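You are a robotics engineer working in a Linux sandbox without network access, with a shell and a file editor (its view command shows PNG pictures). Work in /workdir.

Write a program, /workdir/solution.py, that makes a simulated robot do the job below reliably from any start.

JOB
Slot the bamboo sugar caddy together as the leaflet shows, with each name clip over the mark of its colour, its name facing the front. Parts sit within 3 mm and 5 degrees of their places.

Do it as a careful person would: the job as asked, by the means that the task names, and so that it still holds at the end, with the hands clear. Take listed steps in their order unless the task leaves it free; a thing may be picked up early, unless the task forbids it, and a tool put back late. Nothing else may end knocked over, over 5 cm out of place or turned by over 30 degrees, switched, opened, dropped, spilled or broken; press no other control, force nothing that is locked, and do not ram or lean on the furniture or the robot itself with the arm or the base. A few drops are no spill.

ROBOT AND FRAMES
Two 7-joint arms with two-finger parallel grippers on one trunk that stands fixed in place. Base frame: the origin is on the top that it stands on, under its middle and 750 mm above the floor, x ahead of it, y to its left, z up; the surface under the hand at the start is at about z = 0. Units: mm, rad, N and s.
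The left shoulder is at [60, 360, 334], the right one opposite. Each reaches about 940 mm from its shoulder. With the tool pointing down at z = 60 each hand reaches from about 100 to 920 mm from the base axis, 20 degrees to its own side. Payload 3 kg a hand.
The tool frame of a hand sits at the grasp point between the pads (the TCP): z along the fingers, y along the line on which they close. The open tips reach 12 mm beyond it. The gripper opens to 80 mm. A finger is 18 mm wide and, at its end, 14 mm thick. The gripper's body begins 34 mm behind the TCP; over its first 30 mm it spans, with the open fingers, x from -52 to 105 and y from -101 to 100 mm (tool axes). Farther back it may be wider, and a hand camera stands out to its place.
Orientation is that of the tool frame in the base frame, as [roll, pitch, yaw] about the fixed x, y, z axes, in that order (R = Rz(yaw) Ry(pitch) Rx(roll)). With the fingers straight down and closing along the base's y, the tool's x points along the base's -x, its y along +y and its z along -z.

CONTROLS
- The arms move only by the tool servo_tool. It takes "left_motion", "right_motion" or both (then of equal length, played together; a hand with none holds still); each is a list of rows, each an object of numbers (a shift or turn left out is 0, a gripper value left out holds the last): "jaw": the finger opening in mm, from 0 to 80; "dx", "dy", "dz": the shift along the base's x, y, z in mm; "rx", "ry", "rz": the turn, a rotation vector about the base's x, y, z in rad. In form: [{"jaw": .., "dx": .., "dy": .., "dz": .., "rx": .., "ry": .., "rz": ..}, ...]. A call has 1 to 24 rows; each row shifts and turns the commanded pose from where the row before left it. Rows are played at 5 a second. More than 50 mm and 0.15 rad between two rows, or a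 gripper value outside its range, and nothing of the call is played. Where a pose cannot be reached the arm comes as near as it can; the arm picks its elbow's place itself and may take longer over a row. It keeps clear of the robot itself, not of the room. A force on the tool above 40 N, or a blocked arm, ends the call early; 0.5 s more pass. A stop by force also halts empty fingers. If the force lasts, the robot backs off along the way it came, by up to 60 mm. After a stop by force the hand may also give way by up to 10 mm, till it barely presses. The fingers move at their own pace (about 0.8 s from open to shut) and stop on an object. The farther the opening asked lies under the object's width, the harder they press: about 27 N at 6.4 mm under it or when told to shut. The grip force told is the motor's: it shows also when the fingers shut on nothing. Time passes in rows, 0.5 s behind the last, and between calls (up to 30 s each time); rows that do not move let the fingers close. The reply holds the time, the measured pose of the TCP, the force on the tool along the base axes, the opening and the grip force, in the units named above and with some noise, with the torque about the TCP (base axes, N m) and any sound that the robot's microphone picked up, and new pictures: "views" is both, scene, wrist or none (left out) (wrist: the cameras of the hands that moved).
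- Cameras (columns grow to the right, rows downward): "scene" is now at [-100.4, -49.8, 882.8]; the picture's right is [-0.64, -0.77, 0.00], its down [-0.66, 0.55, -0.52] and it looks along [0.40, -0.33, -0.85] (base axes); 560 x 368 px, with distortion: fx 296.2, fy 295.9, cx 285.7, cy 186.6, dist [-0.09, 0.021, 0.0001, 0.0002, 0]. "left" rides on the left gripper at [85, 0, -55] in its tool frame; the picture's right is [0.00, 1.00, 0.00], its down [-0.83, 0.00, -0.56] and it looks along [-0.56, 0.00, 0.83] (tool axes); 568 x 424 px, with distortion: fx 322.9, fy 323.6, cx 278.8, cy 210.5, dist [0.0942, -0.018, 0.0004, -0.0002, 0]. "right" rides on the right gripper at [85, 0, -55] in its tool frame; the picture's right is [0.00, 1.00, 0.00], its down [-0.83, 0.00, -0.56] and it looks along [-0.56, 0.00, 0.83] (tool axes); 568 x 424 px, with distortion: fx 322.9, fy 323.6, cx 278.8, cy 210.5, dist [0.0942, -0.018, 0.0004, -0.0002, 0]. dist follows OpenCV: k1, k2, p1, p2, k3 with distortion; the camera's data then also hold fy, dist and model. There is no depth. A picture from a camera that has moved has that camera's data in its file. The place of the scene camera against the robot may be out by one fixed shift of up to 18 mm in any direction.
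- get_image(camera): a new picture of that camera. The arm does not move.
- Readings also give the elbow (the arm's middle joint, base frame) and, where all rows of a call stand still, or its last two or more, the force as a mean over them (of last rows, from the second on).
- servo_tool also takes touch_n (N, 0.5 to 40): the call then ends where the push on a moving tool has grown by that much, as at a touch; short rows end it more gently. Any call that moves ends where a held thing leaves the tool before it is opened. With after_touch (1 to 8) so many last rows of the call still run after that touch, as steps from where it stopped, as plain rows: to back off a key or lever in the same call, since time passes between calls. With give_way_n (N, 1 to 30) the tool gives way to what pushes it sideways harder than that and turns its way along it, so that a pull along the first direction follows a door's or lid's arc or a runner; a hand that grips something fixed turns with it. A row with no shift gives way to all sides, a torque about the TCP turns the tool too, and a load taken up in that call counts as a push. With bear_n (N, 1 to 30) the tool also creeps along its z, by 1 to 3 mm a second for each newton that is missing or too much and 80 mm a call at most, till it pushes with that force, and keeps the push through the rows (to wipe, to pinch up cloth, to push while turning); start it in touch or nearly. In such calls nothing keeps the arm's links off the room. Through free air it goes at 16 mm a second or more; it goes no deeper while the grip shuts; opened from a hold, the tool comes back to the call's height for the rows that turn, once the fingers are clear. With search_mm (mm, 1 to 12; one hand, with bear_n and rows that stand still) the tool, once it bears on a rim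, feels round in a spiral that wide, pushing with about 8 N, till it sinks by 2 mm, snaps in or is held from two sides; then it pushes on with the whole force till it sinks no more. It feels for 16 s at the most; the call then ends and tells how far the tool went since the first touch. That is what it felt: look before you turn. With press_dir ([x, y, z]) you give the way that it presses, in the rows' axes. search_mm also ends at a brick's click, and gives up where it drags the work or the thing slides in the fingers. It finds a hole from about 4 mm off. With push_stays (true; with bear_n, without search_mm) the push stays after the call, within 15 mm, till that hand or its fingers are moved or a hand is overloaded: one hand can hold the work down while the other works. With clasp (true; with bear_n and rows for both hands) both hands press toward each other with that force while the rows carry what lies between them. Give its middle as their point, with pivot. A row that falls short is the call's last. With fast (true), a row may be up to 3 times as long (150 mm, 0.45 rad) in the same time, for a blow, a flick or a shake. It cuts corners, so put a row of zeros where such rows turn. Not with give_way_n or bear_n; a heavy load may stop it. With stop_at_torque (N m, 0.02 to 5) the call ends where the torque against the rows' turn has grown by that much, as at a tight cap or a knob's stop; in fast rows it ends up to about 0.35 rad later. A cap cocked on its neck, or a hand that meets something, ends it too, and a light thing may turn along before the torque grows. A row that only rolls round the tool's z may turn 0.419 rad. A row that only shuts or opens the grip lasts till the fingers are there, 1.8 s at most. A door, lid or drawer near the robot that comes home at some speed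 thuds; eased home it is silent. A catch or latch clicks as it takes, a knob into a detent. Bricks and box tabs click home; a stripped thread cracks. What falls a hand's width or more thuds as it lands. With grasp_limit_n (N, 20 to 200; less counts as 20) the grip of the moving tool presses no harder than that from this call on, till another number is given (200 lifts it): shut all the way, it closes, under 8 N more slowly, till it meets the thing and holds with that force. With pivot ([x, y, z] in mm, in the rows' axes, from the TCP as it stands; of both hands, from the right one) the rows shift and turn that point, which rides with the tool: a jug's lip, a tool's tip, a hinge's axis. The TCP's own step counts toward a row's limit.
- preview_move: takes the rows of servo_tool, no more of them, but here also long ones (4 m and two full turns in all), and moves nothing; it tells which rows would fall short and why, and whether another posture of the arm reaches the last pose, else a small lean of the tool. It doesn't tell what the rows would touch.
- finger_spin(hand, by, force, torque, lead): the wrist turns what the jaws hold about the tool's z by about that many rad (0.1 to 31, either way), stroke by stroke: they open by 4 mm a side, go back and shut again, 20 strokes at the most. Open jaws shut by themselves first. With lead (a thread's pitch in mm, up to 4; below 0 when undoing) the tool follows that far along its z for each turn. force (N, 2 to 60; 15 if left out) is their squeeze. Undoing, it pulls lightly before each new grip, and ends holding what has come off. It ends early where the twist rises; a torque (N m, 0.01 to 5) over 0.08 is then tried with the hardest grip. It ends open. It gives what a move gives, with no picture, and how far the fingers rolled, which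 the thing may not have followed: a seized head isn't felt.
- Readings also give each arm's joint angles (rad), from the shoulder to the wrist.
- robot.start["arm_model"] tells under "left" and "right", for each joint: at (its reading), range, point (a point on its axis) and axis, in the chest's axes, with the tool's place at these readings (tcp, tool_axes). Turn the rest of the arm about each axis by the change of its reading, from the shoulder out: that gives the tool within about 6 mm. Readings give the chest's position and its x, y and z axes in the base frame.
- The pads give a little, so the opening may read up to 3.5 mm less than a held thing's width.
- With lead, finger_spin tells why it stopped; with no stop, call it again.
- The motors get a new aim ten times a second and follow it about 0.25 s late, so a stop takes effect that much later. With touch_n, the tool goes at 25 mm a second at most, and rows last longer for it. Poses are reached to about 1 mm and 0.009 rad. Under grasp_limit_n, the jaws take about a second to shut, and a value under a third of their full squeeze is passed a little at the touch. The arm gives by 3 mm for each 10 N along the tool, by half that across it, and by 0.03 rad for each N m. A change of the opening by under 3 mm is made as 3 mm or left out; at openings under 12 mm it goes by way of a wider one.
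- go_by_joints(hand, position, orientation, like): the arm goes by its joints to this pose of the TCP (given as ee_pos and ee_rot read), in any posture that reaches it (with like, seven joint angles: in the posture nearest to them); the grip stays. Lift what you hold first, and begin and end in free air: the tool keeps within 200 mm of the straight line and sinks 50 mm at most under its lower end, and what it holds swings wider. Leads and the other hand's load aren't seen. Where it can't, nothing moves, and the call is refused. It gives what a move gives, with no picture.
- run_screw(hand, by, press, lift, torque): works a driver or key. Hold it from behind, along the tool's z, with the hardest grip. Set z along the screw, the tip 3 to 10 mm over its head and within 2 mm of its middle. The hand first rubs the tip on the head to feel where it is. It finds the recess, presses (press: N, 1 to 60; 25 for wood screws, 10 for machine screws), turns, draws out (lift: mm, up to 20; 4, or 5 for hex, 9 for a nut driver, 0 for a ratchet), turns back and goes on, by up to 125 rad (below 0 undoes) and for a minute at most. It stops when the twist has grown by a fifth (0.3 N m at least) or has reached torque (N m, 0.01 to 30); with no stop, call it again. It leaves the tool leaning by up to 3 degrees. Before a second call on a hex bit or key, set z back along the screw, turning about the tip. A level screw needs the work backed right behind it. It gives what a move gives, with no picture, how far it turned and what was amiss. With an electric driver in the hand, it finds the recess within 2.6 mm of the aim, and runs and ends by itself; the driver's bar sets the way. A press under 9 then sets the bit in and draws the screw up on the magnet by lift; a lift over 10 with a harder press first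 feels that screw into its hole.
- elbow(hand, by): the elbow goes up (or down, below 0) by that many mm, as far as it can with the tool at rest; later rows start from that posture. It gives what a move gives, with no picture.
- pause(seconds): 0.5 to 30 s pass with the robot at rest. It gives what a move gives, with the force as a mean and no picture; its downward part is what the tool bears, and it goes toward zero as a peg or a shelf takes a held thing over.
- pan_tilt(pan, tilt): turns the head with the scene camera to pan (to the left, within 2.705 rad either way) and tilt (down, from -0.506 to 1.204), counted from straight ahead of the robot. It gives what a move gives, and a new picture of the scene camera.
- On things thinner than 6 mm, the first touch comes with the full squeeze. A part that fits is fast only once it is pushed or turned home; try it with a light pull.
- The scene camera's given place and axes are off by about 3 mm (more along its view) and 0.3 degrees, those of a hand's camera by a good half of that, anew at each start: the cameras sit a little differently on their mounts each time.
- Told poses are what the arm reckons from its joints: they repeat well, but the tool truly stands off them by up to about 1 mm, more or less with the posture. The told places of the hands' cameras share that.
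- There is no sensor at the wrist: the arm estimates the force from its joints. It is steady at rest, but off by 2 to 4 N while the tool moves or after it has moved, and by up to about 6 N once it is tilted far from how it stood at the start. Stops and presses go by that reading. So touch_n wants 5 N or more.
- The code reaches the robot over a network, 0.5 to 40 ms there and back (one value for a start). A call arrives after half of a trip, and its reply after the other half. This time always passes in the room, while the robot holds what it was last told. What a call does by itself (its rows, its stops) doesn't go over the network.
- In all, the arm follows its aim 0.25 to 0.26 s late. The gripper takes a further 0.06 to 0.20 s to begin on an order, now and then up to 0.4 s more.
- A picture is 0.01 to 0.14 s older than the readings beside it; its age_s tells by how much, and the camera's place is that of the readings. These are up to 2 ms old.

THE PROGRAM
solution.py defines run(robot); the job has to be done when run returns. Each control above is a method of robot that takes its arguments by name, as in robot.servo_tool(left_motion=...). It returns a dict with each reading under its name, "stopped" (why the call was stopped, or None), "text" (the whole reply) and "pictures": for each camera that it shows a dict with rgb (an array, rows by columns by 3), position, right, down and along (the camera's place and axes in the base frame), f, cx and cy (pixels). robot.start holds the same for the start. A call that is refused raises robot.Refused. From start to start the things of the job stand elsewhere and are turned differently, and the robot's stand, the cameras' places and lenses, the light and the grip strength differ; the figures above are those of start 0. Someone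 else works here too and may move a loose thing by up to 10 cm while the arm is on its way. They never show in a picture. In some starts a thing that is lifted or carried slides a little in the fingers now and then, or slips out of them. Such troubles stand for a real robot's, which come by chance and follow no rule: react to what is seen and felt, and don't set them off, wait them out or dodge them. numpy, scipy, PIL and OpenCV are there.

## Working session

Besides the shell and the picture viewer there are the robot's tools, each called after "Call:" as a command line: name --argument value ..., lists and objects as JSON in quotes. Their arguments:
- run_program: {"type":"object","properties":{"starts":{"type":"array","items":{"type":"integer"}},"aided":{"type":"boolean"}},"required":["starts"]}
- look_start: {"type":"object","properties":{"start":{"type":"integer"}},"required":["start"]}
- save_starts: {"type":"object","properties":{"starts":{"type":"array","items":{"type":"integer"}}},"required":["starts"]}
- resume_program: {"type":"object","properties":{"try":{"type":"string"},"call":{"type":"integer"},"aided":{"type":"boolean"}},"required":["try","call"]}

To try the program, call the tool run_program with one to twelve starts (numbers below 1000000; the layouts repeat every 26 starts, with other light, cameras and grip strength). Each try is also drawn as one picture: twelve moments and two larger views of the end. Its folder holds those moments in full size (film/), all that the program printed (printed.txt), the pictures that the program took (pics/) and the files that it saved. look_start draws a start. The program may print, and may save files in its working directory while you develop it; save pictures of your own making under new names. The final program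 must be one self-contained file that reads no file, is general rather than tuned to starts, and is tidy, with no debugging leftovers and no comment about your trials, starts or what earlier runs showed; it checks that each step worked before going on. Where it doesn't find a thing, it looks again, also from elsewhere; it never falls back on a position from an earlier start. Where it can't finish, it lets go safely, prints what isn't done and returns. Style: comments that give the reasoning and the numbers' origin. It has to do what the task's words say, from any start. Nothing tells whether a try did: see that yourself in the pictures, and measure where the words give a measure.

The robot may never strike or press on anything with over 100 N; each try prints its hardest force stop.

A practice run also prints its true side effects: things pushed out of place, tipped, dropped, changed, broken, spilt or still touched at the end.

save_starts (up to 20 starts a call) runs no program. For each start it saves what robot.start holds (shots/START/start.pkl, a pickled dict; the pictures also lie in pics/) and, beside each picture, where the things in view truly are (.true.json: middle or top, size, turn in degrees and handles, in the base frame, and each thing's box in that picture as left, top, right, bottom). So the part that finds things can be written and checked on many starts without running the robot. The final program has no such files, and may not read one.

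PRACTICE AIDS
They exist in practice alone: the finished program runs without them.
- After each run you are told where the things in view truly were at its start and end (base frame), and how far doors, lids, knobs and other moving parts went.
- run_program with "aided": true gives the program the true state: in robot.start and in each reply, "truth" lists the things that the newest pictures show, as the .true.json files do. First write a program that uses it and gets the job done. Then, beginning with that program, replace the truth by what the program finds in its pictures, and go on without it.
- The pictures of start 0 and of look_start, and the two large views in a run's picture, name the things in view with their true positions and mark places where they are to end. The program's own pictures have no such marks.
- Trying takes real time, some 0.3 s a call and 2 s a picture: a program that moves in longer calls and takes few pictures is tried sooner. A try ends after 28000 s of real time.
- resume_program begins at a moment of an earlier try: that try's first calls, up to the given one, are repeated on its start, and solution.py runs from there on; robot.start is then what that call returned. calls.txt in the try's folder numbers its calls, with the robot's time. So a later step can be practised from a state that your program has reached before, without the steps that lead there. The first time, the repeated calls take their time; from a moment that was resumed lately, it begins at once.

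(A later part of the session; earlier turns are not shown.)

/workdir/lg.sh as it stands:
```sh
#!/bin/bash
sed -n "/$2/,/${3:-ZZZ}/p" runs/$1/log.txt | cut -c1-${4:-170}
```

Call:
run_program --starts '[11,19,30,33,36,37]' --aided true

```text
start 11: the program ran to its end; ended at 455 s after 287 calls; force stops 0; side effects: clip orange is still touched; picture: runs/016_start11/film.png
truly, at the start (base frame, mm): caddy base middle [324.0, -417.0, 84.0], turned 3.0 degrees; stepped fin middle [332.0, -728.0, 71.0], turned -180.0 degrees; stepped fin middle [331.0, -663.0, 71.0], turned -180.0 degrees; stepped fin middle [331.0, -598.0, 71.0], turned -180.0 degrees; low cross wall middle [464.0, -102.0, 38.0], turned 90.0 degrees; middle cross wall middle [314.0, -103.0, 51.0], turned 90.0 degrees; high cross wall middle [234.0, -103.0, 63.0], turned 90.0 degrees; header sign middle [394.0, -102.0, 40.0], turned 90.0 degrees; name clip middle [485.0, -377.0, 39.0], turned 90.0 degrees; name clip middle [486.0, -517.0, 39.0], turned 90.0 degrees; name clip middle [485.0, -307.0, 39.0], turned 90.0 degrees; name clip middle [486.0, -447.0, 39.0], turned 90.0 degrees; long grey board middle [350.0, -393.0, 4.0], turned 90.0 degrees; clip rail middle [485.0, -412.0, 28.0], turned 90.0 degrees; fin holder middle [331.0, -663.0, 17.0], turned 90.0 degrees; wall holder middle [349.0, -103.0, 17.0], turned 90.0 degrees
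truly, at the end (base frame, mm): caddy base middle [324.0, -417.0, 84.0], turned 3.0 degrees; stepped fin middle [267.0, -420.0, 69.0], turned 94.0 degrees; stepped fin middle [325.0, -417.0, 69.0], turned 94.0 degrees; stepped fin middle [383.0, -413.0, 69.0], turned 94.0 degrees; low cross wall middle [330.0, -499.0, 49.0], turned 4.0 degrees; middle cross wall middle [325.0, -417.0, 62.0], turned 4.0 degrees; high cross wall middle [320.0, -335.0, 74.0], turned 4.0 degrees; header sign middle [320.0, -335.0, 152.0], turned 4.0 degrees; name clip middle [485.0, -377.0, 39.0], turned 90.0 degrees; name clip middle [486.0, -517.0, 235.0], turned 90.0 degrees; name clip middle [485.0, -307.0, 39.0], turned 90.0 degrees; name clip middle [486.0, -447.0, 39.0], turned 90.0 degrees; clip rail middle [486.0, -412.0, 28.0], turned 90.0 degrees; long grey board middle [350.0, -393.0, 4.0], turned 90.0 degrees; fin holder middle [331.0, -664.0, 17.0], turned 90.0 degrees
Not done: the arm finds no way: it found no way there; nothing moved
calls 287 t 453.7 cpu 102

start 19: the program ran to its end; ended at 167 s after 52 calls; force stops 0; side effects: none; picture: runs/016_start19/film.png
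truly, at the start (base frame, mm): caddy base middle [362.0, -496.0, 84.0], turned -7.0 degrees; stepped fin middle [380.0, -801.0, 71.0], turned 180.0 degrees; stepped fin middle [380.0, -736.0, 71.0], turned 180.0 degrees; stepped fin middle [381.0, -671.0, 71.0], turned 180.0 degrees; low cross wall middle [520.0, -177.0, 38.0], turned 90.0 degrees; middle cross wall middle [370.0, -176.0, 51.0], turned 90.0 degrees; high cross wall middle [290.0, -176.0, 63.0], turned 90.0 degrees; header sign middle [450.0, -177.0, 40.0], turned 90.0 degrees; name clip middle [538.0, -453.0, 39.0], turned 90.0 degrees; name clip middle [537.0, -593.0, 39.0], turned 90.0 degrees; name clip middle [538.0, -383.0, 39.0], turned 90.0 degrees; name clip middle [537.0, -523.0, 39.0], turned 90.0 degrees; long grey board middle [402.0, -466.0, 4.0], turned 90.0 degrees; clip rail middle [537.0, -488.0, 28.0], turned 90.0 degrees; fin holder middle [380.0, -736.0, 17.0], turned 90.0 degrees; wall holder middle [405.0, -176.0, 17.0], turned 90.0 degrees
truly, at the end (base frame, mm): caddy base middle [374.0, -469.0, 84.0], turned -8.0 degrees; stepped fin middle [380.0, -736.0, 71.0], turned 180.0 degrees; stepped fin middle [381.0, -671.0, 71.0], turned 180.0 degrees; low cross wall middle [520.0, -177.0, 38.0], turned 90.0 degrees; middle cross wall middle [370.0, -176.0, 51.0], turned 90.0 degrees; high cross wall middle [290.0, -176.0, 63.0], turned 90.0 degrees; header sign middle [450.0, -177.0, 40.0], turned 90.0 degrees; name clip middle [537.0, -593.0, 39.0], turned 90.0 degrees; name clip middle [538.0, -383.0, 39.0], turned 90.0 degrees; name clip middle [537.0, -523.0, 39.0], turned 90.0 degrees; wall holder middle [405.0, -176.0, 17.0], turned 90.0 degrees; clip rail middle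 [537.0, -488.0, 28.0], turned 90.0 degrees; long grey board middle [402.0, -466.0, 4.0], turned 90.0 degrees
Not done: the clip rail keeps moving
calls 52 t 166.6 cpu 94

start 30: the program ran to its end; ended at 590 s after 382 calls; force stops 0; side effects: none; picture: runs/016_start30/film.png
truly, at the start (base frame, mm): caddy base middle [380.0, -456.0, 84.0], turned 90.0 degrees; stepped fin middle [388.0, -791.0, 71.0], turned 180.0 degrees; stepped fin middle [388.0, -726.0, 71.0], turned 180.0 degrees; stepped fin middle [389.0, -661.0, 71.0], turned 180.0 degrees; low cross wall middle [527.0, -167.0, 38.0], turned 90.0 degrees; middle cross wall middle [377.0, -166.0, 51.0], turned 90.0 degrees; high cross wall middle [297.0, -165.0, 63.0], turned 90.0 degrees; header sign middle [457.0, -167.0, 40.0], turned 90.0 degrees; name clip middle [545.0, -442.0, 39.0], turned 90.0 degrees; name clip middle [544.0, -582.0, 39.0], turned 90.0 degrees; name clip middle [546.0, -372.0, 39.0], turned 90.0 degrees; name clip middle [545.0, -512.0, 39.0], turned 90.0 degrees; long grey board middle [410.0, -456.0, 4.0], turned 90.0 degrees; clip rail middle [545.0, -477.0, 28.0], turned 90.0 degrees; fin holder middle [388.0, -726.0, 17.0], turned 90.0 degrees; wall holder middle [412.0, -166.0, 17.0], turned 90.0 degrees
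truly, at the end (base frame, mm): caddy base middle [380.0, -456.0, 84.0], turned 90.0 degrees; stepped fin middle [380.0, -514.0, 69.0], turned 180.0 degrees; stepped fin middle [381.0, -456.0, 69.0], turned 180.0 degrees; stepped fin middle [381.0, -398.0, 69.0], turned 180.0 degrees; low cross wall middle [462.0, -456.0, 49.0], turned 90.0 degrees; middle cross wall middle [380.0, -456.0, 62.0], turned -90.0 degrees; high cross wall middle [298.0, -455.0, 74.0], turned -90.0 degrees; header sign middle [298.0, -456.0, 152.0], turned -90.0 degrees; name clip middle [462.0, -544.0, 65.0], turned 90.0 degrees; name clip middle [462.0, -486.0, 65.0], turned 90.0 degrees; name clip middle [463.0, -429.0, 65.0], turned 89.0 degrees; name clip middle [463.0, -370.0, 65.0], turned 90.0 degrees; clip rail middle [546.0, -477.0, 28.0], turned 90.0 degrees; long grey board middle [410.0, -456.0, 4.0], turned 90.0 degrees; fin holder middle [388.0, -726.0, 17.0], turned 90.0 degrees; wall holder middle [413.0, -166.0, 17.0], turned 90.0 degrees
calls 382 t 590.3 cpu 103

start 33: the program ran to its end; ended at 610 s after 399 calls; force stops 0; side effects: none; picture: runs/016_start33/film.png
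truly, at the start (base frame, mm): caddy base middle [338.0, -501.0, 84.0], turned 92.0 degrees; stepped fin middle [361.0, -836.0, 71.0], turned -178.0 degrees; stepped fin middle [358.0, -771.0, 71.0], turned -178.0 degrees; stepped fin middle [356.0, -706.0, 71.0], turned -178.0 degrees; low cross wall middle [473.0, -206.0, 38.0], turned 92.0 degrees; middle cross wall middle [323.0, -212.0, 51.0], turned 92.0 degrees; high cross wall middle [243.0, -215.0, 63.0], turned 92.0 degrees; header sign middle [403.0, -209.0, 40.0], turned 92.0 degrees; name clip middle [503.0, -480.0, 39.0], turned 92.0 degrees; name clip middle [508.0, -620.0, 39.0], turned 92.0 degrees; name clip middle [500.0, -410.0, 39.0], turned 92.0 degrees; name clip middle [505.0, -550.0, 39.0], turned 92.0 degrees; long grey board middle [368.0, -500.0, 4.0], turned 92.0 degrees; clip rail middle [504.0, -515.0, 28.0], turned 92.0 degrees; fin holder middle [358.0, -771.0, 17.0], turned 92.0 degrees; wall holder middle [358.0, -210.0, 17.0], turned 92.0 degrees
truly, at the end (base frame, mm): caddy base middle [338.0, -501.0, 84.0], turned 92.0 degrees; stepped fin middle [341.0, -559.0, 69.0], turned -178.0 degrees; stepped fin middle [339.0, -501.0, 69.0], turned -178.0 degrees; stepped fin middle [337.0, -443.0, 69.0], turned -178.0 degrees; low cross wall middle [421.0, -498.0, 49.0], turned 92.0 degrees; middle cross wall middle [339.0, -501.0, 62.0], turned -88.0 degrees; high cross wall middle [257.0, -504.0, 74.0], turned -88.0 degrees; header sign middle [257.0, -504.0, 152.0], turned -88.0 degrees; name clip middle [424.0, -586.0, 65.0], turned 92.0 degrees; name clip middle [422.0, -526.0, 65.0], turned 92.0 degrees; name clip middle [420.0, -470.0, 65.0], turned 92.0 degrees; name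 clip middle [418.0, -413.0, 65.0], turned 92.0 degrees; clip rail middle [504.0, -515.0, 28.0], turned 92.0 degrees; long grey board middle [368.0, -500.0, 4.0], turned 92.0 degrees; fin holder middle [358.0, -771.0, 17.0], turned 92.0 degrees; wall holder middle [358.0, -210.0, 17.0], turned 92.0 degrees
calls 399 t 610.3 cpu 106

start 36: the program ran to its end; ended at 617 s after 395 calls; force stops 0; side effects: none; picture: runs/016_start36/film.png
truly, at the start (base frame, mm): caddy base middle [312.0, -463.0, 84.0], turned 90.0 degrees; stepped fin middle [323.0, -798.0, 71.0], turned -180.0 degrees; stepped fin middle [323.0, -733.0, 71.0], turned -180.0 degrees; stepped fin middle [323.0, -668.0, 71.0], turned -180.0 degrees; low cross wall middle [457.0, -173.0, 38.0], turned 90.0 degrees; middle cross wall middle [307.0, -173.0, 51.0], turned 90.0 degrees; high cross wall middle [227.0, -174.0, 63.0], turned 90.0 degrees; header sign middle [387.0, -173.0, 40.0], turned 90.0 degrees; name clip middle [477.0, -448.0, 39.0], turned 90.0 degrees; name clip middle [478.0, -588.0, 39.0], turned 90.0 degrees; name clip middle [477.0, -378.0, 39.0], turned 90.0 degrees; name clip middle [478.0, -518.0, 39.0], turned 90.0 degrees; long grey board middle [342.0, -463.0, 4.0], turned 90.0 degrees; clip rail middle [477.0, -483.0, 28.0], turned 90.0 degrees; fin holder middle [323.0, -733.0, 17.0], turned 90.0 degrees; wall holder middle [342.0, -173.0, 17.0], turned 90.0 degrees
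truly, at the end (base frame, mm): caddy base middle [312.0, -463.0, 84.0], turned 90.0 degrees; stepped fin middle [313.0, -522.0, 69.0], turned -180.0 degrees; stepped fin middle [313.0, -464.0, 69.0], turned -180.0 degrees; stepped fin middle [313.0, -406.0, 69.0], turned -180.0 degrees; low cross wall middle [395.0, -463.0, 49.0], turned 90.0 degrees; middle cross wall middle [313.0, -464.0, 62.0], turned -90.0 degrees; high cross wall middle [230.0, -464.0, 74.0], turned -90.0 degrees; header sign middle [230.0, -464.0, 152.0], turned -90.0 degrees; name clip middle [395.0, -551.0, 65.0], turned 90.0 degrees; name clip middle [395.0, -493.0, 65.0], turned 90.0 degrees; name clip middle [395.0, -433.0, 65.0], turned 90.0 degrees; name clip middle [394.0, -377.0, 65.0], turned 90.0 degrees; clip rail middle [477.0, -483.0, 28.0], turned 90.0 degrees; long grey board middle [342.0, -463.0, 4.0], turned 90.0 degrees; fin holder middle [324.0, -732.0, 17.0], turned 90.0 degrees; wall holder middle [342.0, -173.0, 17.0], turned 90.0 degrees
calls 395 t 617.4 cpu 108

start 37: the program ran to its end; ended at 512 s after 323 calls; force stops 0; side effects: clip orange is still touched; picture: runs/016_start37/film.png
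truly, at the start (base frame, mm): caddy base middle [325.0, -417.0, 84.0], turned 3.0 degrees; stepped fin middle [332.0, -728.0, 71.0], turned -180.0 degrees; stepped fin middle [332.0, -663.0, 71.0], turned -180.0 degrees; stepped fin middle [331.0, -598.0, 71.0], turned -180.0 degrees; low cross wall middle [464.0, -102.0, 38.0], turned 90.0 degrees; middle cross wall middle [314.0, -103.0, 51.0], turned 90.0 degrees; high cross wall middle [234.0, -103.0, 63.0], turned 90.0 degrees; header sign middle [394.0, -102.0, 40.0], turned 90.0 degrees; name clip middle [485.0, -377.0, 39.0], turned 90.0 degrees; name clip middle [486.0, -517.0, 39.0], turned 90.0 degrees; name clip middle [485.0, -307.0, 39.0], turned 90.0 degrees; name clip middle [486.0, -447.0, 39.0], turned 90.0 degrees; long grey board middle [350.0, -393.0, 4.0], turned 90.0 degrees; clip rail middle [486.0, -412.0, 28.0], turned 90.0 degrees; fin holder middle [332.0, -663.0, 17.0], turned 90.0 degrees; wall holder middle [349.0, -103.0, 17.0], turned 90.0 degrees
truly, at the end (base frame, mm): caddy base middle [325.0, -417.0, 84.0], turned 3.0 degrees; stepped fin middle [267.0, -420.0, 69.0], turned 94.0 degrees; stepped fin middle [325.0, -417.0, 69.0], turned 94.0 degrees; stepped fin middle [382.0, -413.0, 69.0], turned 94.0 degrees; low cross wall middle [330.0, -499.0, 49.0], turned 3.0 degrees; middle cross wall middle [324.0, -416.0, 62.0], turned 3.0 degrees; high cross wall middle [319.0, -335.0, 74.0], turned 3.0 degrees; header sign middle [320.0, -335.0, 152.0], turned 4.0 degrees; name clip middle [485.0, -377.0, 39.0], turned 90.0 degrees; name clip middle [486.0, -517.0, 235.0], turned 90.0 degrees; name clip middle [485.0, -307.0, 39.0], turned 90.0 degrees; name clip middle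 [485.0, -447.0, 39.0], turned 90.0 degrees; clip rail middle [485.0, -412.0, 28.0], turned 90.0 degrees; long grey board middle [351.0, -393.0, 4.0], turned 90.0 degrees; fin holder middle [332.0, -663.0, 17.0], turned 90.0 degrees
Not done: the arm finds no way: it found no way there; nothing moved
calls 323 t 510.9 cpu 127
```

```bash
cd /workdir && ./lg.sh 016_start11 "== plan name" ZZZ 150 | head -24; echo; grep -vE "swing" runs/016_start19/log.txt | head -34 | cut -c1-150; for s in 30 33 36; do echo "## $s"; grep -E "TROUBLE|== (seek|refind)|ENTER False" runs/016_start$s/log.txt; grep -A9 "== inspect" runs/016_start$s/log.txt | grep -E "track|inspect" | cut -c1-130; done
```

```text
== plan name clip cost 18.3 fuss 6.6 short 10 [0. 0. 5.] lean 32 w 11.5 2.5s
== shunt
== plan name clip cost 17.9 fuss 4.2 short 0 [0. 0. 5.] lean -8 w 11.5 2.6s
== plan name clip cost 18.3 fuss 6.6 short 10 [0. 0. 5.] lean 32 w 11.5 2.6s
  swing right [486.7 -518.1 231.7] [-0.85, 0.02, 0.33, 2.31, 0.51, 1.16, 0.75] dq 0.14 w 14.3
 view 89 right call 272 t 442.7
   snap clip rail [0. 1. 0. 0. 0. 0.]
   fit clip rail [-0.5 -0.4 -0.2 0. 0. 0. ] 0.88of346 agr 0.62 [485.6 -413.5 7.8] 90.2 T [1.5 0.6 0.2] tilt 0/0.0
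  move [486. -518.5 97.8] err [-0.2 0.5 0. ] [0.1 0.1 0. ] F [0.7 -1.1 0.9] [-0.2, 0.22, 0.05] w 21.3
 view 90 right call 274 t 444.7
   fit clip rail [0.2 0.2 0.2 0. 0. 0. ] 0.89of236 agr 0.77 [485.4 -413.3 8. ] 90.2 T [1.3 0.4 0. ] tilt 0/0.0
   fit name clip [0.1 0. 0.1 0. 0. 0. ] 0.89of42 T [1.2 -0.2 -0.3] tilt 0/-0.0
   track name clip [0.1 0. 0.1 0. 0. 0. ] 0.88 [0.88] T [1.1 -0.2 -0.4] tilt 0/-0.0 
  move [485.8 -518.1 53.3] 7 err [0.5 -0.4 -0.5] [0.1 0.1 0. ] F [-0.4 -3.3 0.3] [0.17, 0.01, 0.02] w 21.3
  grip 0 11.1 F [-0.4 -3.4 0.3]
 view 91 right call 277 t 449.3
   fit name clip [0. 0. 0. 0. 0. 0.1] 0.86of32 T [1.1 -0.3 -0.4] tilt 0/-0.0
  move [485.8 -518.1 81.3] err [0.2 -0.2 -0.9] [0.1 0.1 0. ] F [0.2 -3.3 -2.3] [0.27, -0.03, 0.11] w 11.1
 view 92 right call 279 t 451.4
   track name clip [-0.3 -0.3 -0.1 0. -0.3 0. ] 0.77 [0.77] T [1.2 -0.2 -0.9] tilt 0/0.3 
  move [485.8 -518.1 249.7] err [0.2 -0.3 -0.5] [0.1 0.1 0. ] F [0.7 -1.4 0.3] [-0.02, 0.08, 0.07] w 11.1
  TROUBLE the arm finds no way: it found no way there; nothing moved
== plan name clip cost 11.3 fuss 0.0 short 10 [-0.4 -0.6 4.5] lean 32 w 11.1 0.1s
  TROUBLE the arm finds no way: it found no way there; nothing moved

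 view 1 right call 4 t 5.6
 view 2 right call 7 t 8.9
 view 3 right call 10 t 11.5
   search caddy base [361.2 -497.4 9.5] -97.6 0.64 6.6s
   search wall holder [403.8 -177.9 8.9] -0.6 0.78 8.1s
   search fin holder [378.7 -737.6 8.9] -0.6 0.73 5.6s
   search clip rail [536.8 -489.5 8. ] -90.6 0.58 4.4s
 view 4 right call 13 t 42.7
   snap clip rail [-4. 3. 0. 0. 0. 0.]
   fit clip rail [-0.2 -0.2 -0.4 0. 0. -0.1] 0.71of555 agr 0.70 [539.6 -485.3 7.6] -90.7 T [2.7 -2.6 0.4] tilt 0/0.0
 view 5 right call 16 t 46.8
   snap caddy base [-16. 8. 6. 0. 0. -0.]
   fit caddy base [0.1 0. 0. 0. 0. -0.1] 0.28of549 agr 0.24 [371.2 -482.8 15.5] -97.7 T [-14. 0.9 -7. ] tilt 0/-0.0
  TROUBLE the caddy base keeps moving
 view 6 right call 19 t 52.7
 view 7 right call 22 t 56.4
 view 8 right call 25 t 59.2
   search caddy base [373.3 -469.9 9.5] -97.7 0.63 6.4s
   search wall holder [403.8 -178. 8.7] -0.6 0.76 6.8s
   search fin holder [378.7 -737.5 8.9] -0.6 0.72 4.8s
   search clip rail [543.9 -490.3 7.5] 85.9 0.36 4.1s
 view 9 right call 28 t 86.8
   snap clip rail [5. -3. 1. 0. 0. 0.]
   fit clip rail [-0.4 0.4 -0.7 0. 0. -0.2] 0.35of555 agr 0.30 [546.9 -485.9 7.9] 85.7 T [-2.9 9.7 0.1] tilt 0/-0.0
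  TROUBLE the clip rail keeps moving
 view 10 right call 31 t 94.7
 view 11 right call 34 t 97.8
 view 12 right call 37 t 100.6
   search caddy base [373.2 -469.9 9.5] -97.7 0.65 5.7s
   search wall holder [403.9 -177.9 9. ] -0.6 0.8 6.0s
   search fin holder [378.5 -737.7 8.9] -0.6 0.73 4.9s
   search clip rail [586.4 -578.9 8.1] -89.3 0.29 3.9s
 view 13 right call 40 t 127.0
   snap clip rail [0. 17. -3. 0. 0. 0.]
## 30
== inspect
   track name clip [-0.2 -0.2 0. 0. 0. 0. ] 0.78 [0.78] T [0. 1. -0.] tilt 0/0.0 off 0.3
   track name clip [-0.4 0. -0.1 0. 0. 0. ] 0.73 [0.73] T [0.2 0.6 0.1] tilt 0/-0.0 off 0.4
   track name clip [-0.5 -0.1 -0.1 0. 0. 0. ] 0.74 [0.74] T [0.4 0.5 0.1] tilt 0/-0.0 off 0.6
   track name clip [-1.1 -0.1 0. 0. 0. 0. ] 0.88 [0.88] T [0. 0.3 0. ] tilt 0/-0.0 off 1.2
## 33
  TROUBLE it slips from the fingers
== inspect
   track name clip [1.4 -0.1 -0.1 0. 0. 0. ] 0.84 [0.84] T [-0.4 0.8 -0.1] tilt 0/0.0 off 1.4
   track name clip [-1.3 0.1 -0.1 0.1 0. 0. ] 0.70 [0.7] T [-0.6 0.3 0. ] tilt 0/-0.0 off 1.3
   track name clip [-0.8 -0.1 0. 0.1 0. 0. ] 0.73 [0.73] T [-0.3 1.1 -0.2] tilt 0/-0.0 off 0.8
   track name clip [-0.8 -0.1 -0.1 0. 0. 0. ] 0.87 [0.87] T [-0.2 0.8 -0.1] tilt 0/-0.0 off 0.8
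## 36
  TROUBLE it slips from the fingers
== inspect
   track name clip [0.9 0. -0.1 0. 0. 0. ] 0.83 [0.83] T [0.4 -0.3 0.4] tilt 0/0.0 off 0.9
   track name clip [-0.6 0. 0. 0. 0. 0. ] 0.77 [0.77] T [-0.2 0. 0.3] tilt 0/-0.0 off 0.6
   track name clip [-0.6 0. -0.1 0. 0. 0. ] 0.73 [0.73] T [-0.1 0.5 0.4] tilt 0/0.0 off 0.6
   track name clip [-0.3 0. 0. 0.1 0. 0. ] 0.85 [0.85] T [-0.4 -0.2 0.2] tilt 0/-0.0 off 0.3
```

```bash
cd /workdir && wc -l src/*.py && cat src/p0_head.py src/p1*.py src/p2*.py
```

```text
    9 src/p0_head.py
   48 src/p1_math.py
   83 src/p2_shape.py
  120 src/p3_view.py
   64 src/p4_kit.py
  160 src/p5_fit.py
  165 src/p6_reach.py
   76 src/p7_arm.py
  553 src/p8_job.py
 1278 total
import collections
import itertools
import math

import cv2
import numpy as np
from numpy.linalg import inv, norm
from scipy.spatial.transform import Rotation


# ---------------------------------------------------------------- poses

def rot(axis, angle):
    """Rotation matrix (or a stack of them) about axis 0, 1 or 2."""
    angle = np.asarray(angle, float)
    i, j = (axis + 1) % 3, (axis + 2) % 3
    R = np.zeros(angle.shape + (3, 3))
    R[..., axis, axis] = 1
    R[..., i, i] = R[..., j, j] = np.cos(angle)
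    R[..., j, i] = np.sin(angle)
    R[..., i, j] = -R[..., j, i]
    return R


def pose(at=(0, 0, 0), R=np.eye(3)):
    T = np.eye(4)
    T[:3, :3], T[:3, 3] = R, at
    return T


def flat(x, y, z=0.0, deg=0.0):
    """An upright pose, turned by deg about the vertical."""
    return pose((x, y, z), rot(2, math.radians(deg)))


def nudge(v):
    """The pose of a shift v[:3] and a rotation vector v[3:]."""
    return pose(v[:3], Rotation.from_rotvec(v[3:]).as_matrix())


def apart(A, B):
    """Shift and rotation vector that lead from pose A to pose B, in A's axes."""
    D = inv(A) @ B
    return np.r_[D[:3, 3], Rotation.from_matrix(D[:3, :3]).as_rotvec()]


def apply(T, points):
    return points @ T[:3, :3].T + T[:3, 3]


def heading(T):
    return math.degrees(math.atan2(T[1, 0], T[0, 0]))


def raised(T, dz):
    return flat(0, 0, dz) @ T


# ---------------------------------------------------------------- shapes

class Slab:
    """An outline in the x-z plane (anticlockwise), extruded along y, then put at `at`."""

    CELL = 0.25  # mm per cell of the raster that answers "is this point inside?"

    def __init__(self, outline, thick, at=np.eye(4), holes=()):
        self.outline, self.half, self.at = np.array(outline, float), thick / 2, at
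        self.holes = [np.array(h, float)[::-1] for h in holes]
        self.lo, self.hi = self.outline.min(0), self.outline.max(0)
        raster = np.zeros(((self.hi - self.lo) / self.CELL).astype(int)[::-1] + 2, np.uint8)
        cv2.fillPoly(raster, [np.round((o - self.lo) / self.CELL).astype(np.int32)
                              for o in [self.outline] + self.holes], 1)
        # Shrunk by half a millimetre, so that a slab does not hide its own edges.
        self.raster = cv2.erode(raster, np.ones((5, 5), np.uint8), borderValue=0) > 0

    def edges(self, step):
        """Points along all edges: rows of [point, tangent, normal of either face]."""
        rows = []
        for ring in [self.outline] + self.holes:
            ring = np.insert(ring, 1, 0.0, axis=1)
            ways = np.roll(ring, -1, 0) - ring
            lengths = norm(ways, axis=1)
            ways /= lengths[:, None]
            outs = np.stack([ways[:, 2], 0 * lengths, -ways[:, 0]], 1)
            across = np.array([0.0, 1, 0])
            for i, (p, way, out, length) in enumerate(zip(ring, ways, outs, lengths)):
                if length > 4:  # shorter edges drown in the blur of their neighbours
                    for s in self._spread(length, step):
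                        for side in (-across, across):
                            rows.append([p + s * way + self.half * side, way, out, side])
                if out @ outs[i - 1] < 0.8 and min(length, lengths[i - 1]) > 4:
                    for s in self._spread(2 * self.half, step):
                        rows.append([p + (s - self.half) * across, across, out, outs[i - 1]])
        rows = np.array(rows) @ self.at[:3, :3].T
        rows[:, 0] += self.at[:3, 3]
        return rows

    @staticmethod
    def _spread(length, step):
        n = max(1, int(length / step + 0.37))
        return (np.arange(n) + 0.5) * length / n

    def hides(self, T, eye, points):
        """Which of the points this slab, on a body at T, hides from the eye."""
        back = inv(T @ self.at)
        a = apply(back, points)
        d = apply(back, eye) - a
        d[np.abs(d) < 1e-9] = 1e-9
        t0 = (np.array([self.lo[0], 0.4 - self.half, self.lo[1]]) - a) / d
        t1 = (np.array([self.hi[0], self.half - 0.4, self.hi[1]]) - a) / d
        enter = np.maximum(np.minimum(t0, t1).max(1), 0)
        leave = np.minimum(np.maximum(t0, t1).min(1), 1)
        hit = np.flatnonzero(enter < leave)
        t = enter[hit, None] + (leave - enter)[hit, None] * np.linspace(0.02, 0.98, 9)
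        xz = a[hit, None, ::2] + t[..., None] * d[hit, None, ::2]
        cell = np.round((xz - self.lo) / self.CELL).astype(int)
        hidden = np.zeros(len(points), bool)
        hidden[hit] = self.raster[cell[..., 1], cell[..., 0]].any(1)
        return hidden


class Shape:
    """A rigid body of slabs."""

    def __init__(self, *slabs, step=4.0):
        self.slabs = slabs
        self.edges = np.concatenate([s.edges(step) for s in slabs])
        self.points = self.edges[:, 0]


def box(x0, x1, z0, z1):
    return [(x0, z0), (x1, z0), (x1, z1), (x0, z1)]


def slot(x, mouth, root, half=2.9, bevel=2.5):
    """Outline points of a slot with a bevelled mouth, in anticlockwise order."""
    s = 1 if root > mouth else -1
    return [(x - s * (half + bevel), mouth), (x - s * half, mouth + s * bevel), (x - s * half, root),
            (x + s * half, root), (x + s * half, mouth + s * bevel), (x + s * (half + bevel), mouth)]
```

```bash
cd /workdir && ls src && cat src/p3*.py src/p4*.py
```

```text
p0_head.py
p1_math.py
p2_shape.py
p3_view.py
p4_kit.py
p5_fit.py
p6_reach.py
p7_arm.py
p8_job.py

# ---------------------------------------------------------------- seeing

CELL = 3.0   # mm per cell of the search grid
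WAYS = 12    # edge directions told apart in the search


class View:
    """One picture with its camera; `mount.at` corrects the told place of the camera."""

    def __init__(self, picture, mount, blinds=()):
        axes = np.array([picture["right"], picture["down"], picture["along"]], float).T
        self.told = pose(picture["position"], Rotation.from_matrix(axes).as_matrix())
        self.mount = mount
        self.f = np.array([picture["f"], picture.get("fy", picture["f"])])
        self.centre = np.array([picture["cx"], picture["cy"]])
        self.dist = np.array(picture.get("dist", np.zeros(5)), float)
        self.rgb = np.asarray(picture["rgb"], np.float32)
        self.size = np.array(self.rgb.shape[1::-1])
        self.blinds = list(blinds)  # (shape, pose) of what stands before the lens
        self.smooth = cv2.GaussianBlur(self.rgb, (0, 0), 0.8)
        self.slope = [cv2.Sobel(self.smooth, cv2.CV_32F, *d, scale=1 / 8) for d in ((1, 0), (0, 1))]
        # Edges are judged against the local brightness, so dark wood counts like pale wood.
        grey = cv2.GaussianBlur(self.rgb.mean(2), (0, 0), 3)
        self.level = grey + 0.25 * grey.mean()

    @property
    def cam(self):
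        return self.told @ self.mount.at

    def project(self, points):
        c = apply(inv(self.cam), points)
        xy = np.clip(c[..., :2] / np.maximum(c[..., 2:], 1e-3), -2, 2)
        x, y = xy[..., 0], xy[..., 1]
        r2 = x * x + y * y
        k1, k2, p1, p2, k3 = self.dist
        near = np.minimum(r2, 2)  # the lens polynomial folds back far outside the picture
        gain = 1 + near * (k1 + near * (k2 + near * k3))
        return np.stack([x * gain + 2 * p1 * x * y + p2 * (r2 + 2 * x * x),
                         y * gain + p1 * (r2 + 2 * y * y) + 2 * p2 * x * y], -1) * self.f + self.centre

    def inside(self, uv, border=4):
        return np.all((uv > border) & (uv < self.size - 1 - border), -1)

    def open_to(self, points, bodies):
        """Which points are in the picture and behind none of the (shape, pose) bodies."""
        free = self.inside(self.project(points))
        for shape, T in list(bodies) + self.blinds:
            for slab in shape.slabs:
                free[free] = ~slab.hides(T, self.cam[:3, 3], points[free])
        return free

    def visible(self, edges, bodies):
        """Which edge points (base frame) can be seen, on an edge that is not seen end on."""
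        to_eye = self.cam[:3, 3] - edges[:, 0]
        to_eye /= norm(to_eye, axis=1)[:, None]
        along, face_a, face_b = np.einsum("nkj,nj->kn", edges[:, 1:], to_eye)
        seen = (np.maximum(face_a, face_b) > 0.03) & (np.abs(along) < 0.96)
        seen[seen] = self.open_to(edges[seen, 0], bodies)
        return seen

    def trace(self, edges):
        """Pixels of edge points, and the unit vectors along and across the edge there."""
        uv = self.project(edges[:, 0])
        along = self.project(edges[:, 0] + edges[:, 1]) - uv
        along /= norm(along, axis=1, keepdims=True) + 1e-9
        return uv, along, along[:, ::-1] * (1, -1)

    def sway(self, edges, T):
        """Pixels by which edge points move across their edges, per mm and rad of the frame T."""
        uv, _, across = self.trace(edges)
        moved = self.project(edges[:, :1] + 0.1 * T[:3, :3].T) - uv[:, None]
        per_mm = np.einsum("nij,nj->ni", moved, across) / 0.1
        return np.c_[per_mm, np.cross(apply(inv(T), edges[:, 0]), per_mm)]

    @staticmethod
    def sample(image, uv):
        uv = uv.astype(np.float32)
        return cv2.remap(image, uv[..., 0], uv[..., 1], cv2.INTER_LINEAR, borderMode=cv2.BORDER_REPLICATE)

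    def crossings(self, edges, reach):
        """Every half pixel across each edge point: how much of an edge lies there, and just where."""
        uv, along, across = self.trace(edges)
        offsets = np.arange(-reach - 0.5, reach + 0.6, 0.5)
        line = uv[:, None] + offsets[:, None] * across[:, None]
        gx, gy = (sum(self.sample(s, line + k * along[:, None]) for k in (-1.5, 0, 1.5)) / 3 for s in self.slope)
        normal = norm(gx * across[:, None, :1] + gy * across[:, None, 1:], axis=2)
        astray = norm(gx * along[:, None, :1] + gy * along[:, None, 1:], axis=2)
        left, mid, right = normal[:, :-2], normal[:, 1:-1], normal[:, 2:]
        contrast = np.maximum(mid - 1.5 * astray[:, 1:-1], 0) / self.sample(self.level, uv[:, None])
        # Weight: a half at a slope of 4 % of the brightness per pixel, well above the grain.
        weight = ((mid >= left) & (mid > right)) * contrast ** 2 / (contrast ** 2 + 0.04 ** 2)
        peak = np.clip(0.25 * (left - right) / np.minimum(left - 2 * mid + right, -1e-6), -0.25, 0.25)
        return weight, offsets[1:-1] + peak

    def misses(self, edges, reach):
        """How many pixels each edge point lies off the nearest good edge, and that edge's weight."""
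        weight, offset = self.crossings(edges, reach)
        best = np.arange(len(edges)), np.argmax(weight * np.exp(-0.5 * (offset / (0.6 * reach)) ** 2), 1)
        return offset[best], weight[best]

    def echoes(self, xs, ys, z):
        """For each direction, a map (0 to 100) of the picture's edges as if they lay at height z."""
        uv = self.project(np.stack(np.broadcast_arrays(xs[:, None], ys, z), -1))
        plan = self.sample(self.smooth, uv) / self.sample(self.level, uv)[..., None]
        gx, gy = np.gradient(plan, axis=(0, 1))
        maps = []
        for angle in np.arange(WAYS) * math.pi / WAYS:
            c, s = math.cos(angle), math.sin(angle)
            contrast = np.maximum(norm(gy * c - gx * s, axis=2) - 2 * norm(gx * c + gy * s, axis=2), 0)
            echo = 100 * self.inside(uv) * contrast ** 2 / (contrast ** 2 + 0.06 ** 2)
            maps.append(cv2.dilate(echo.astype(np.uint8), np.ones((2, 2), np.uint8)))
        return np.array(maps)


def placed(edges, T):
    out = edges @ T[:3, :3].T
    out[:, 0] += T[:3, 3]
    return out



# ---------------------------------------------------------------- the kit
# The sizes were measured with the hand camera. A part's x runs along it, y through it and
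# z up. The caddy's x points to its front, and its origin lies under its middle.

PLATE = 5.0                  # thickness of fins, walls and sign
FLOOR = 16.0                 # height of the caddy's floor
BOARD = 8.0                  # height of the grey board that everything stands on
FIN_PLACES = (0, -58, 58)    # y of the floor slots
BAYS = (-87, -29, 29, 87)    # y of the four compartments and of their colour marks
FRONT = 97.0                 # x of the face that bears the marks


def block(length, width, height, holes=()):
    lying = pose((0, 0, height / 2), rot(0, -math.pi / 2))
    return Slab(box(-length / 2, length / 2, -width / 2, width / 2), height, lying, holes)


def base_shape():
    holes = [box(x - 15.75, x + 15.75, y - 3.1, y + 3.1) for x in (-42, 42) for y in FIN_PLACES]
    side = [(-97, FLOOR), (97, FLOOR), (97, 66), (69, 66), (-55.5, 116), (-67, 151),
            *slot(-82, 151, 129), (-97, 151)]
    return Shape(block(194, 242, FLOOR, holes), *[Slab(side, PLATE, flat(0, y)) for y in (-118.5, 118.5)])


def fin_shape():
    tab = [(-15, 0), (-15, -9), (-13, -11), (13, -11), (15, -9), (15, 0)]
    return Shape(Slab([(-95, 0), *[(x + u, z) for x in (-42, 42) for u, z in tab], (95, 0), (95, 50),
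                       *slot(82, 50, 25), (68.5, 50), (14, 75), *slot(0, 75, 37.5), (-14, 75),
                       (-69, 100), *slot(-82, 100, 50), (-95, 100)], PLATE))


def wall_shape(height):
    slots = [p for x in sorted(FIN_PLACES) for p in slot(x, 0, height / 2)]
    return Shape(Slab([(-112, 0), *slots, (112, 0), (115, 3), (115, height), (-115, height), (-115, 3)], PLATE))


def sign_shape():
    return Shape(Slab([(-131, 0), *slot(-118.5, 0, 12), *slot(118.5, 0, 12), (131, 0), (131, 46),
                       (123, 54), (-123, 54), (-131, 46)], PLATE))


def clip_shape():
    """A U that rests on an edge at z = 0. The long leg, at -y, bears the name."""
    profile = [(-5.75, -15), (-2.8, -13), (-2.8, 0), (2.8, 0), (2.8, -22), (5.75, -24), (5.75, 5), (-5.75, 5)]
    return Shape(Slab(profile, 40, flat(0, 0, 0, -90)), step=2.5)


class Thing:
    """A body at the pose `at` on another one, or in the robot's base frame."""

    def __init__(self, name, shape=None, on=None, at=np.eye(4)):
        self.name, self.shape, self.on, self.at = name, shape, on, at

    @property
    def T(self):
        return self.at if self.on is None else self.on.T @ self.at

    def rides_on(self, other):
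        return self is other or (self.on is not None and self.on.rides_on(other))

    def hand_over(self, on):
        self.at, self.on = inv(on.T) @ self.T, on
```

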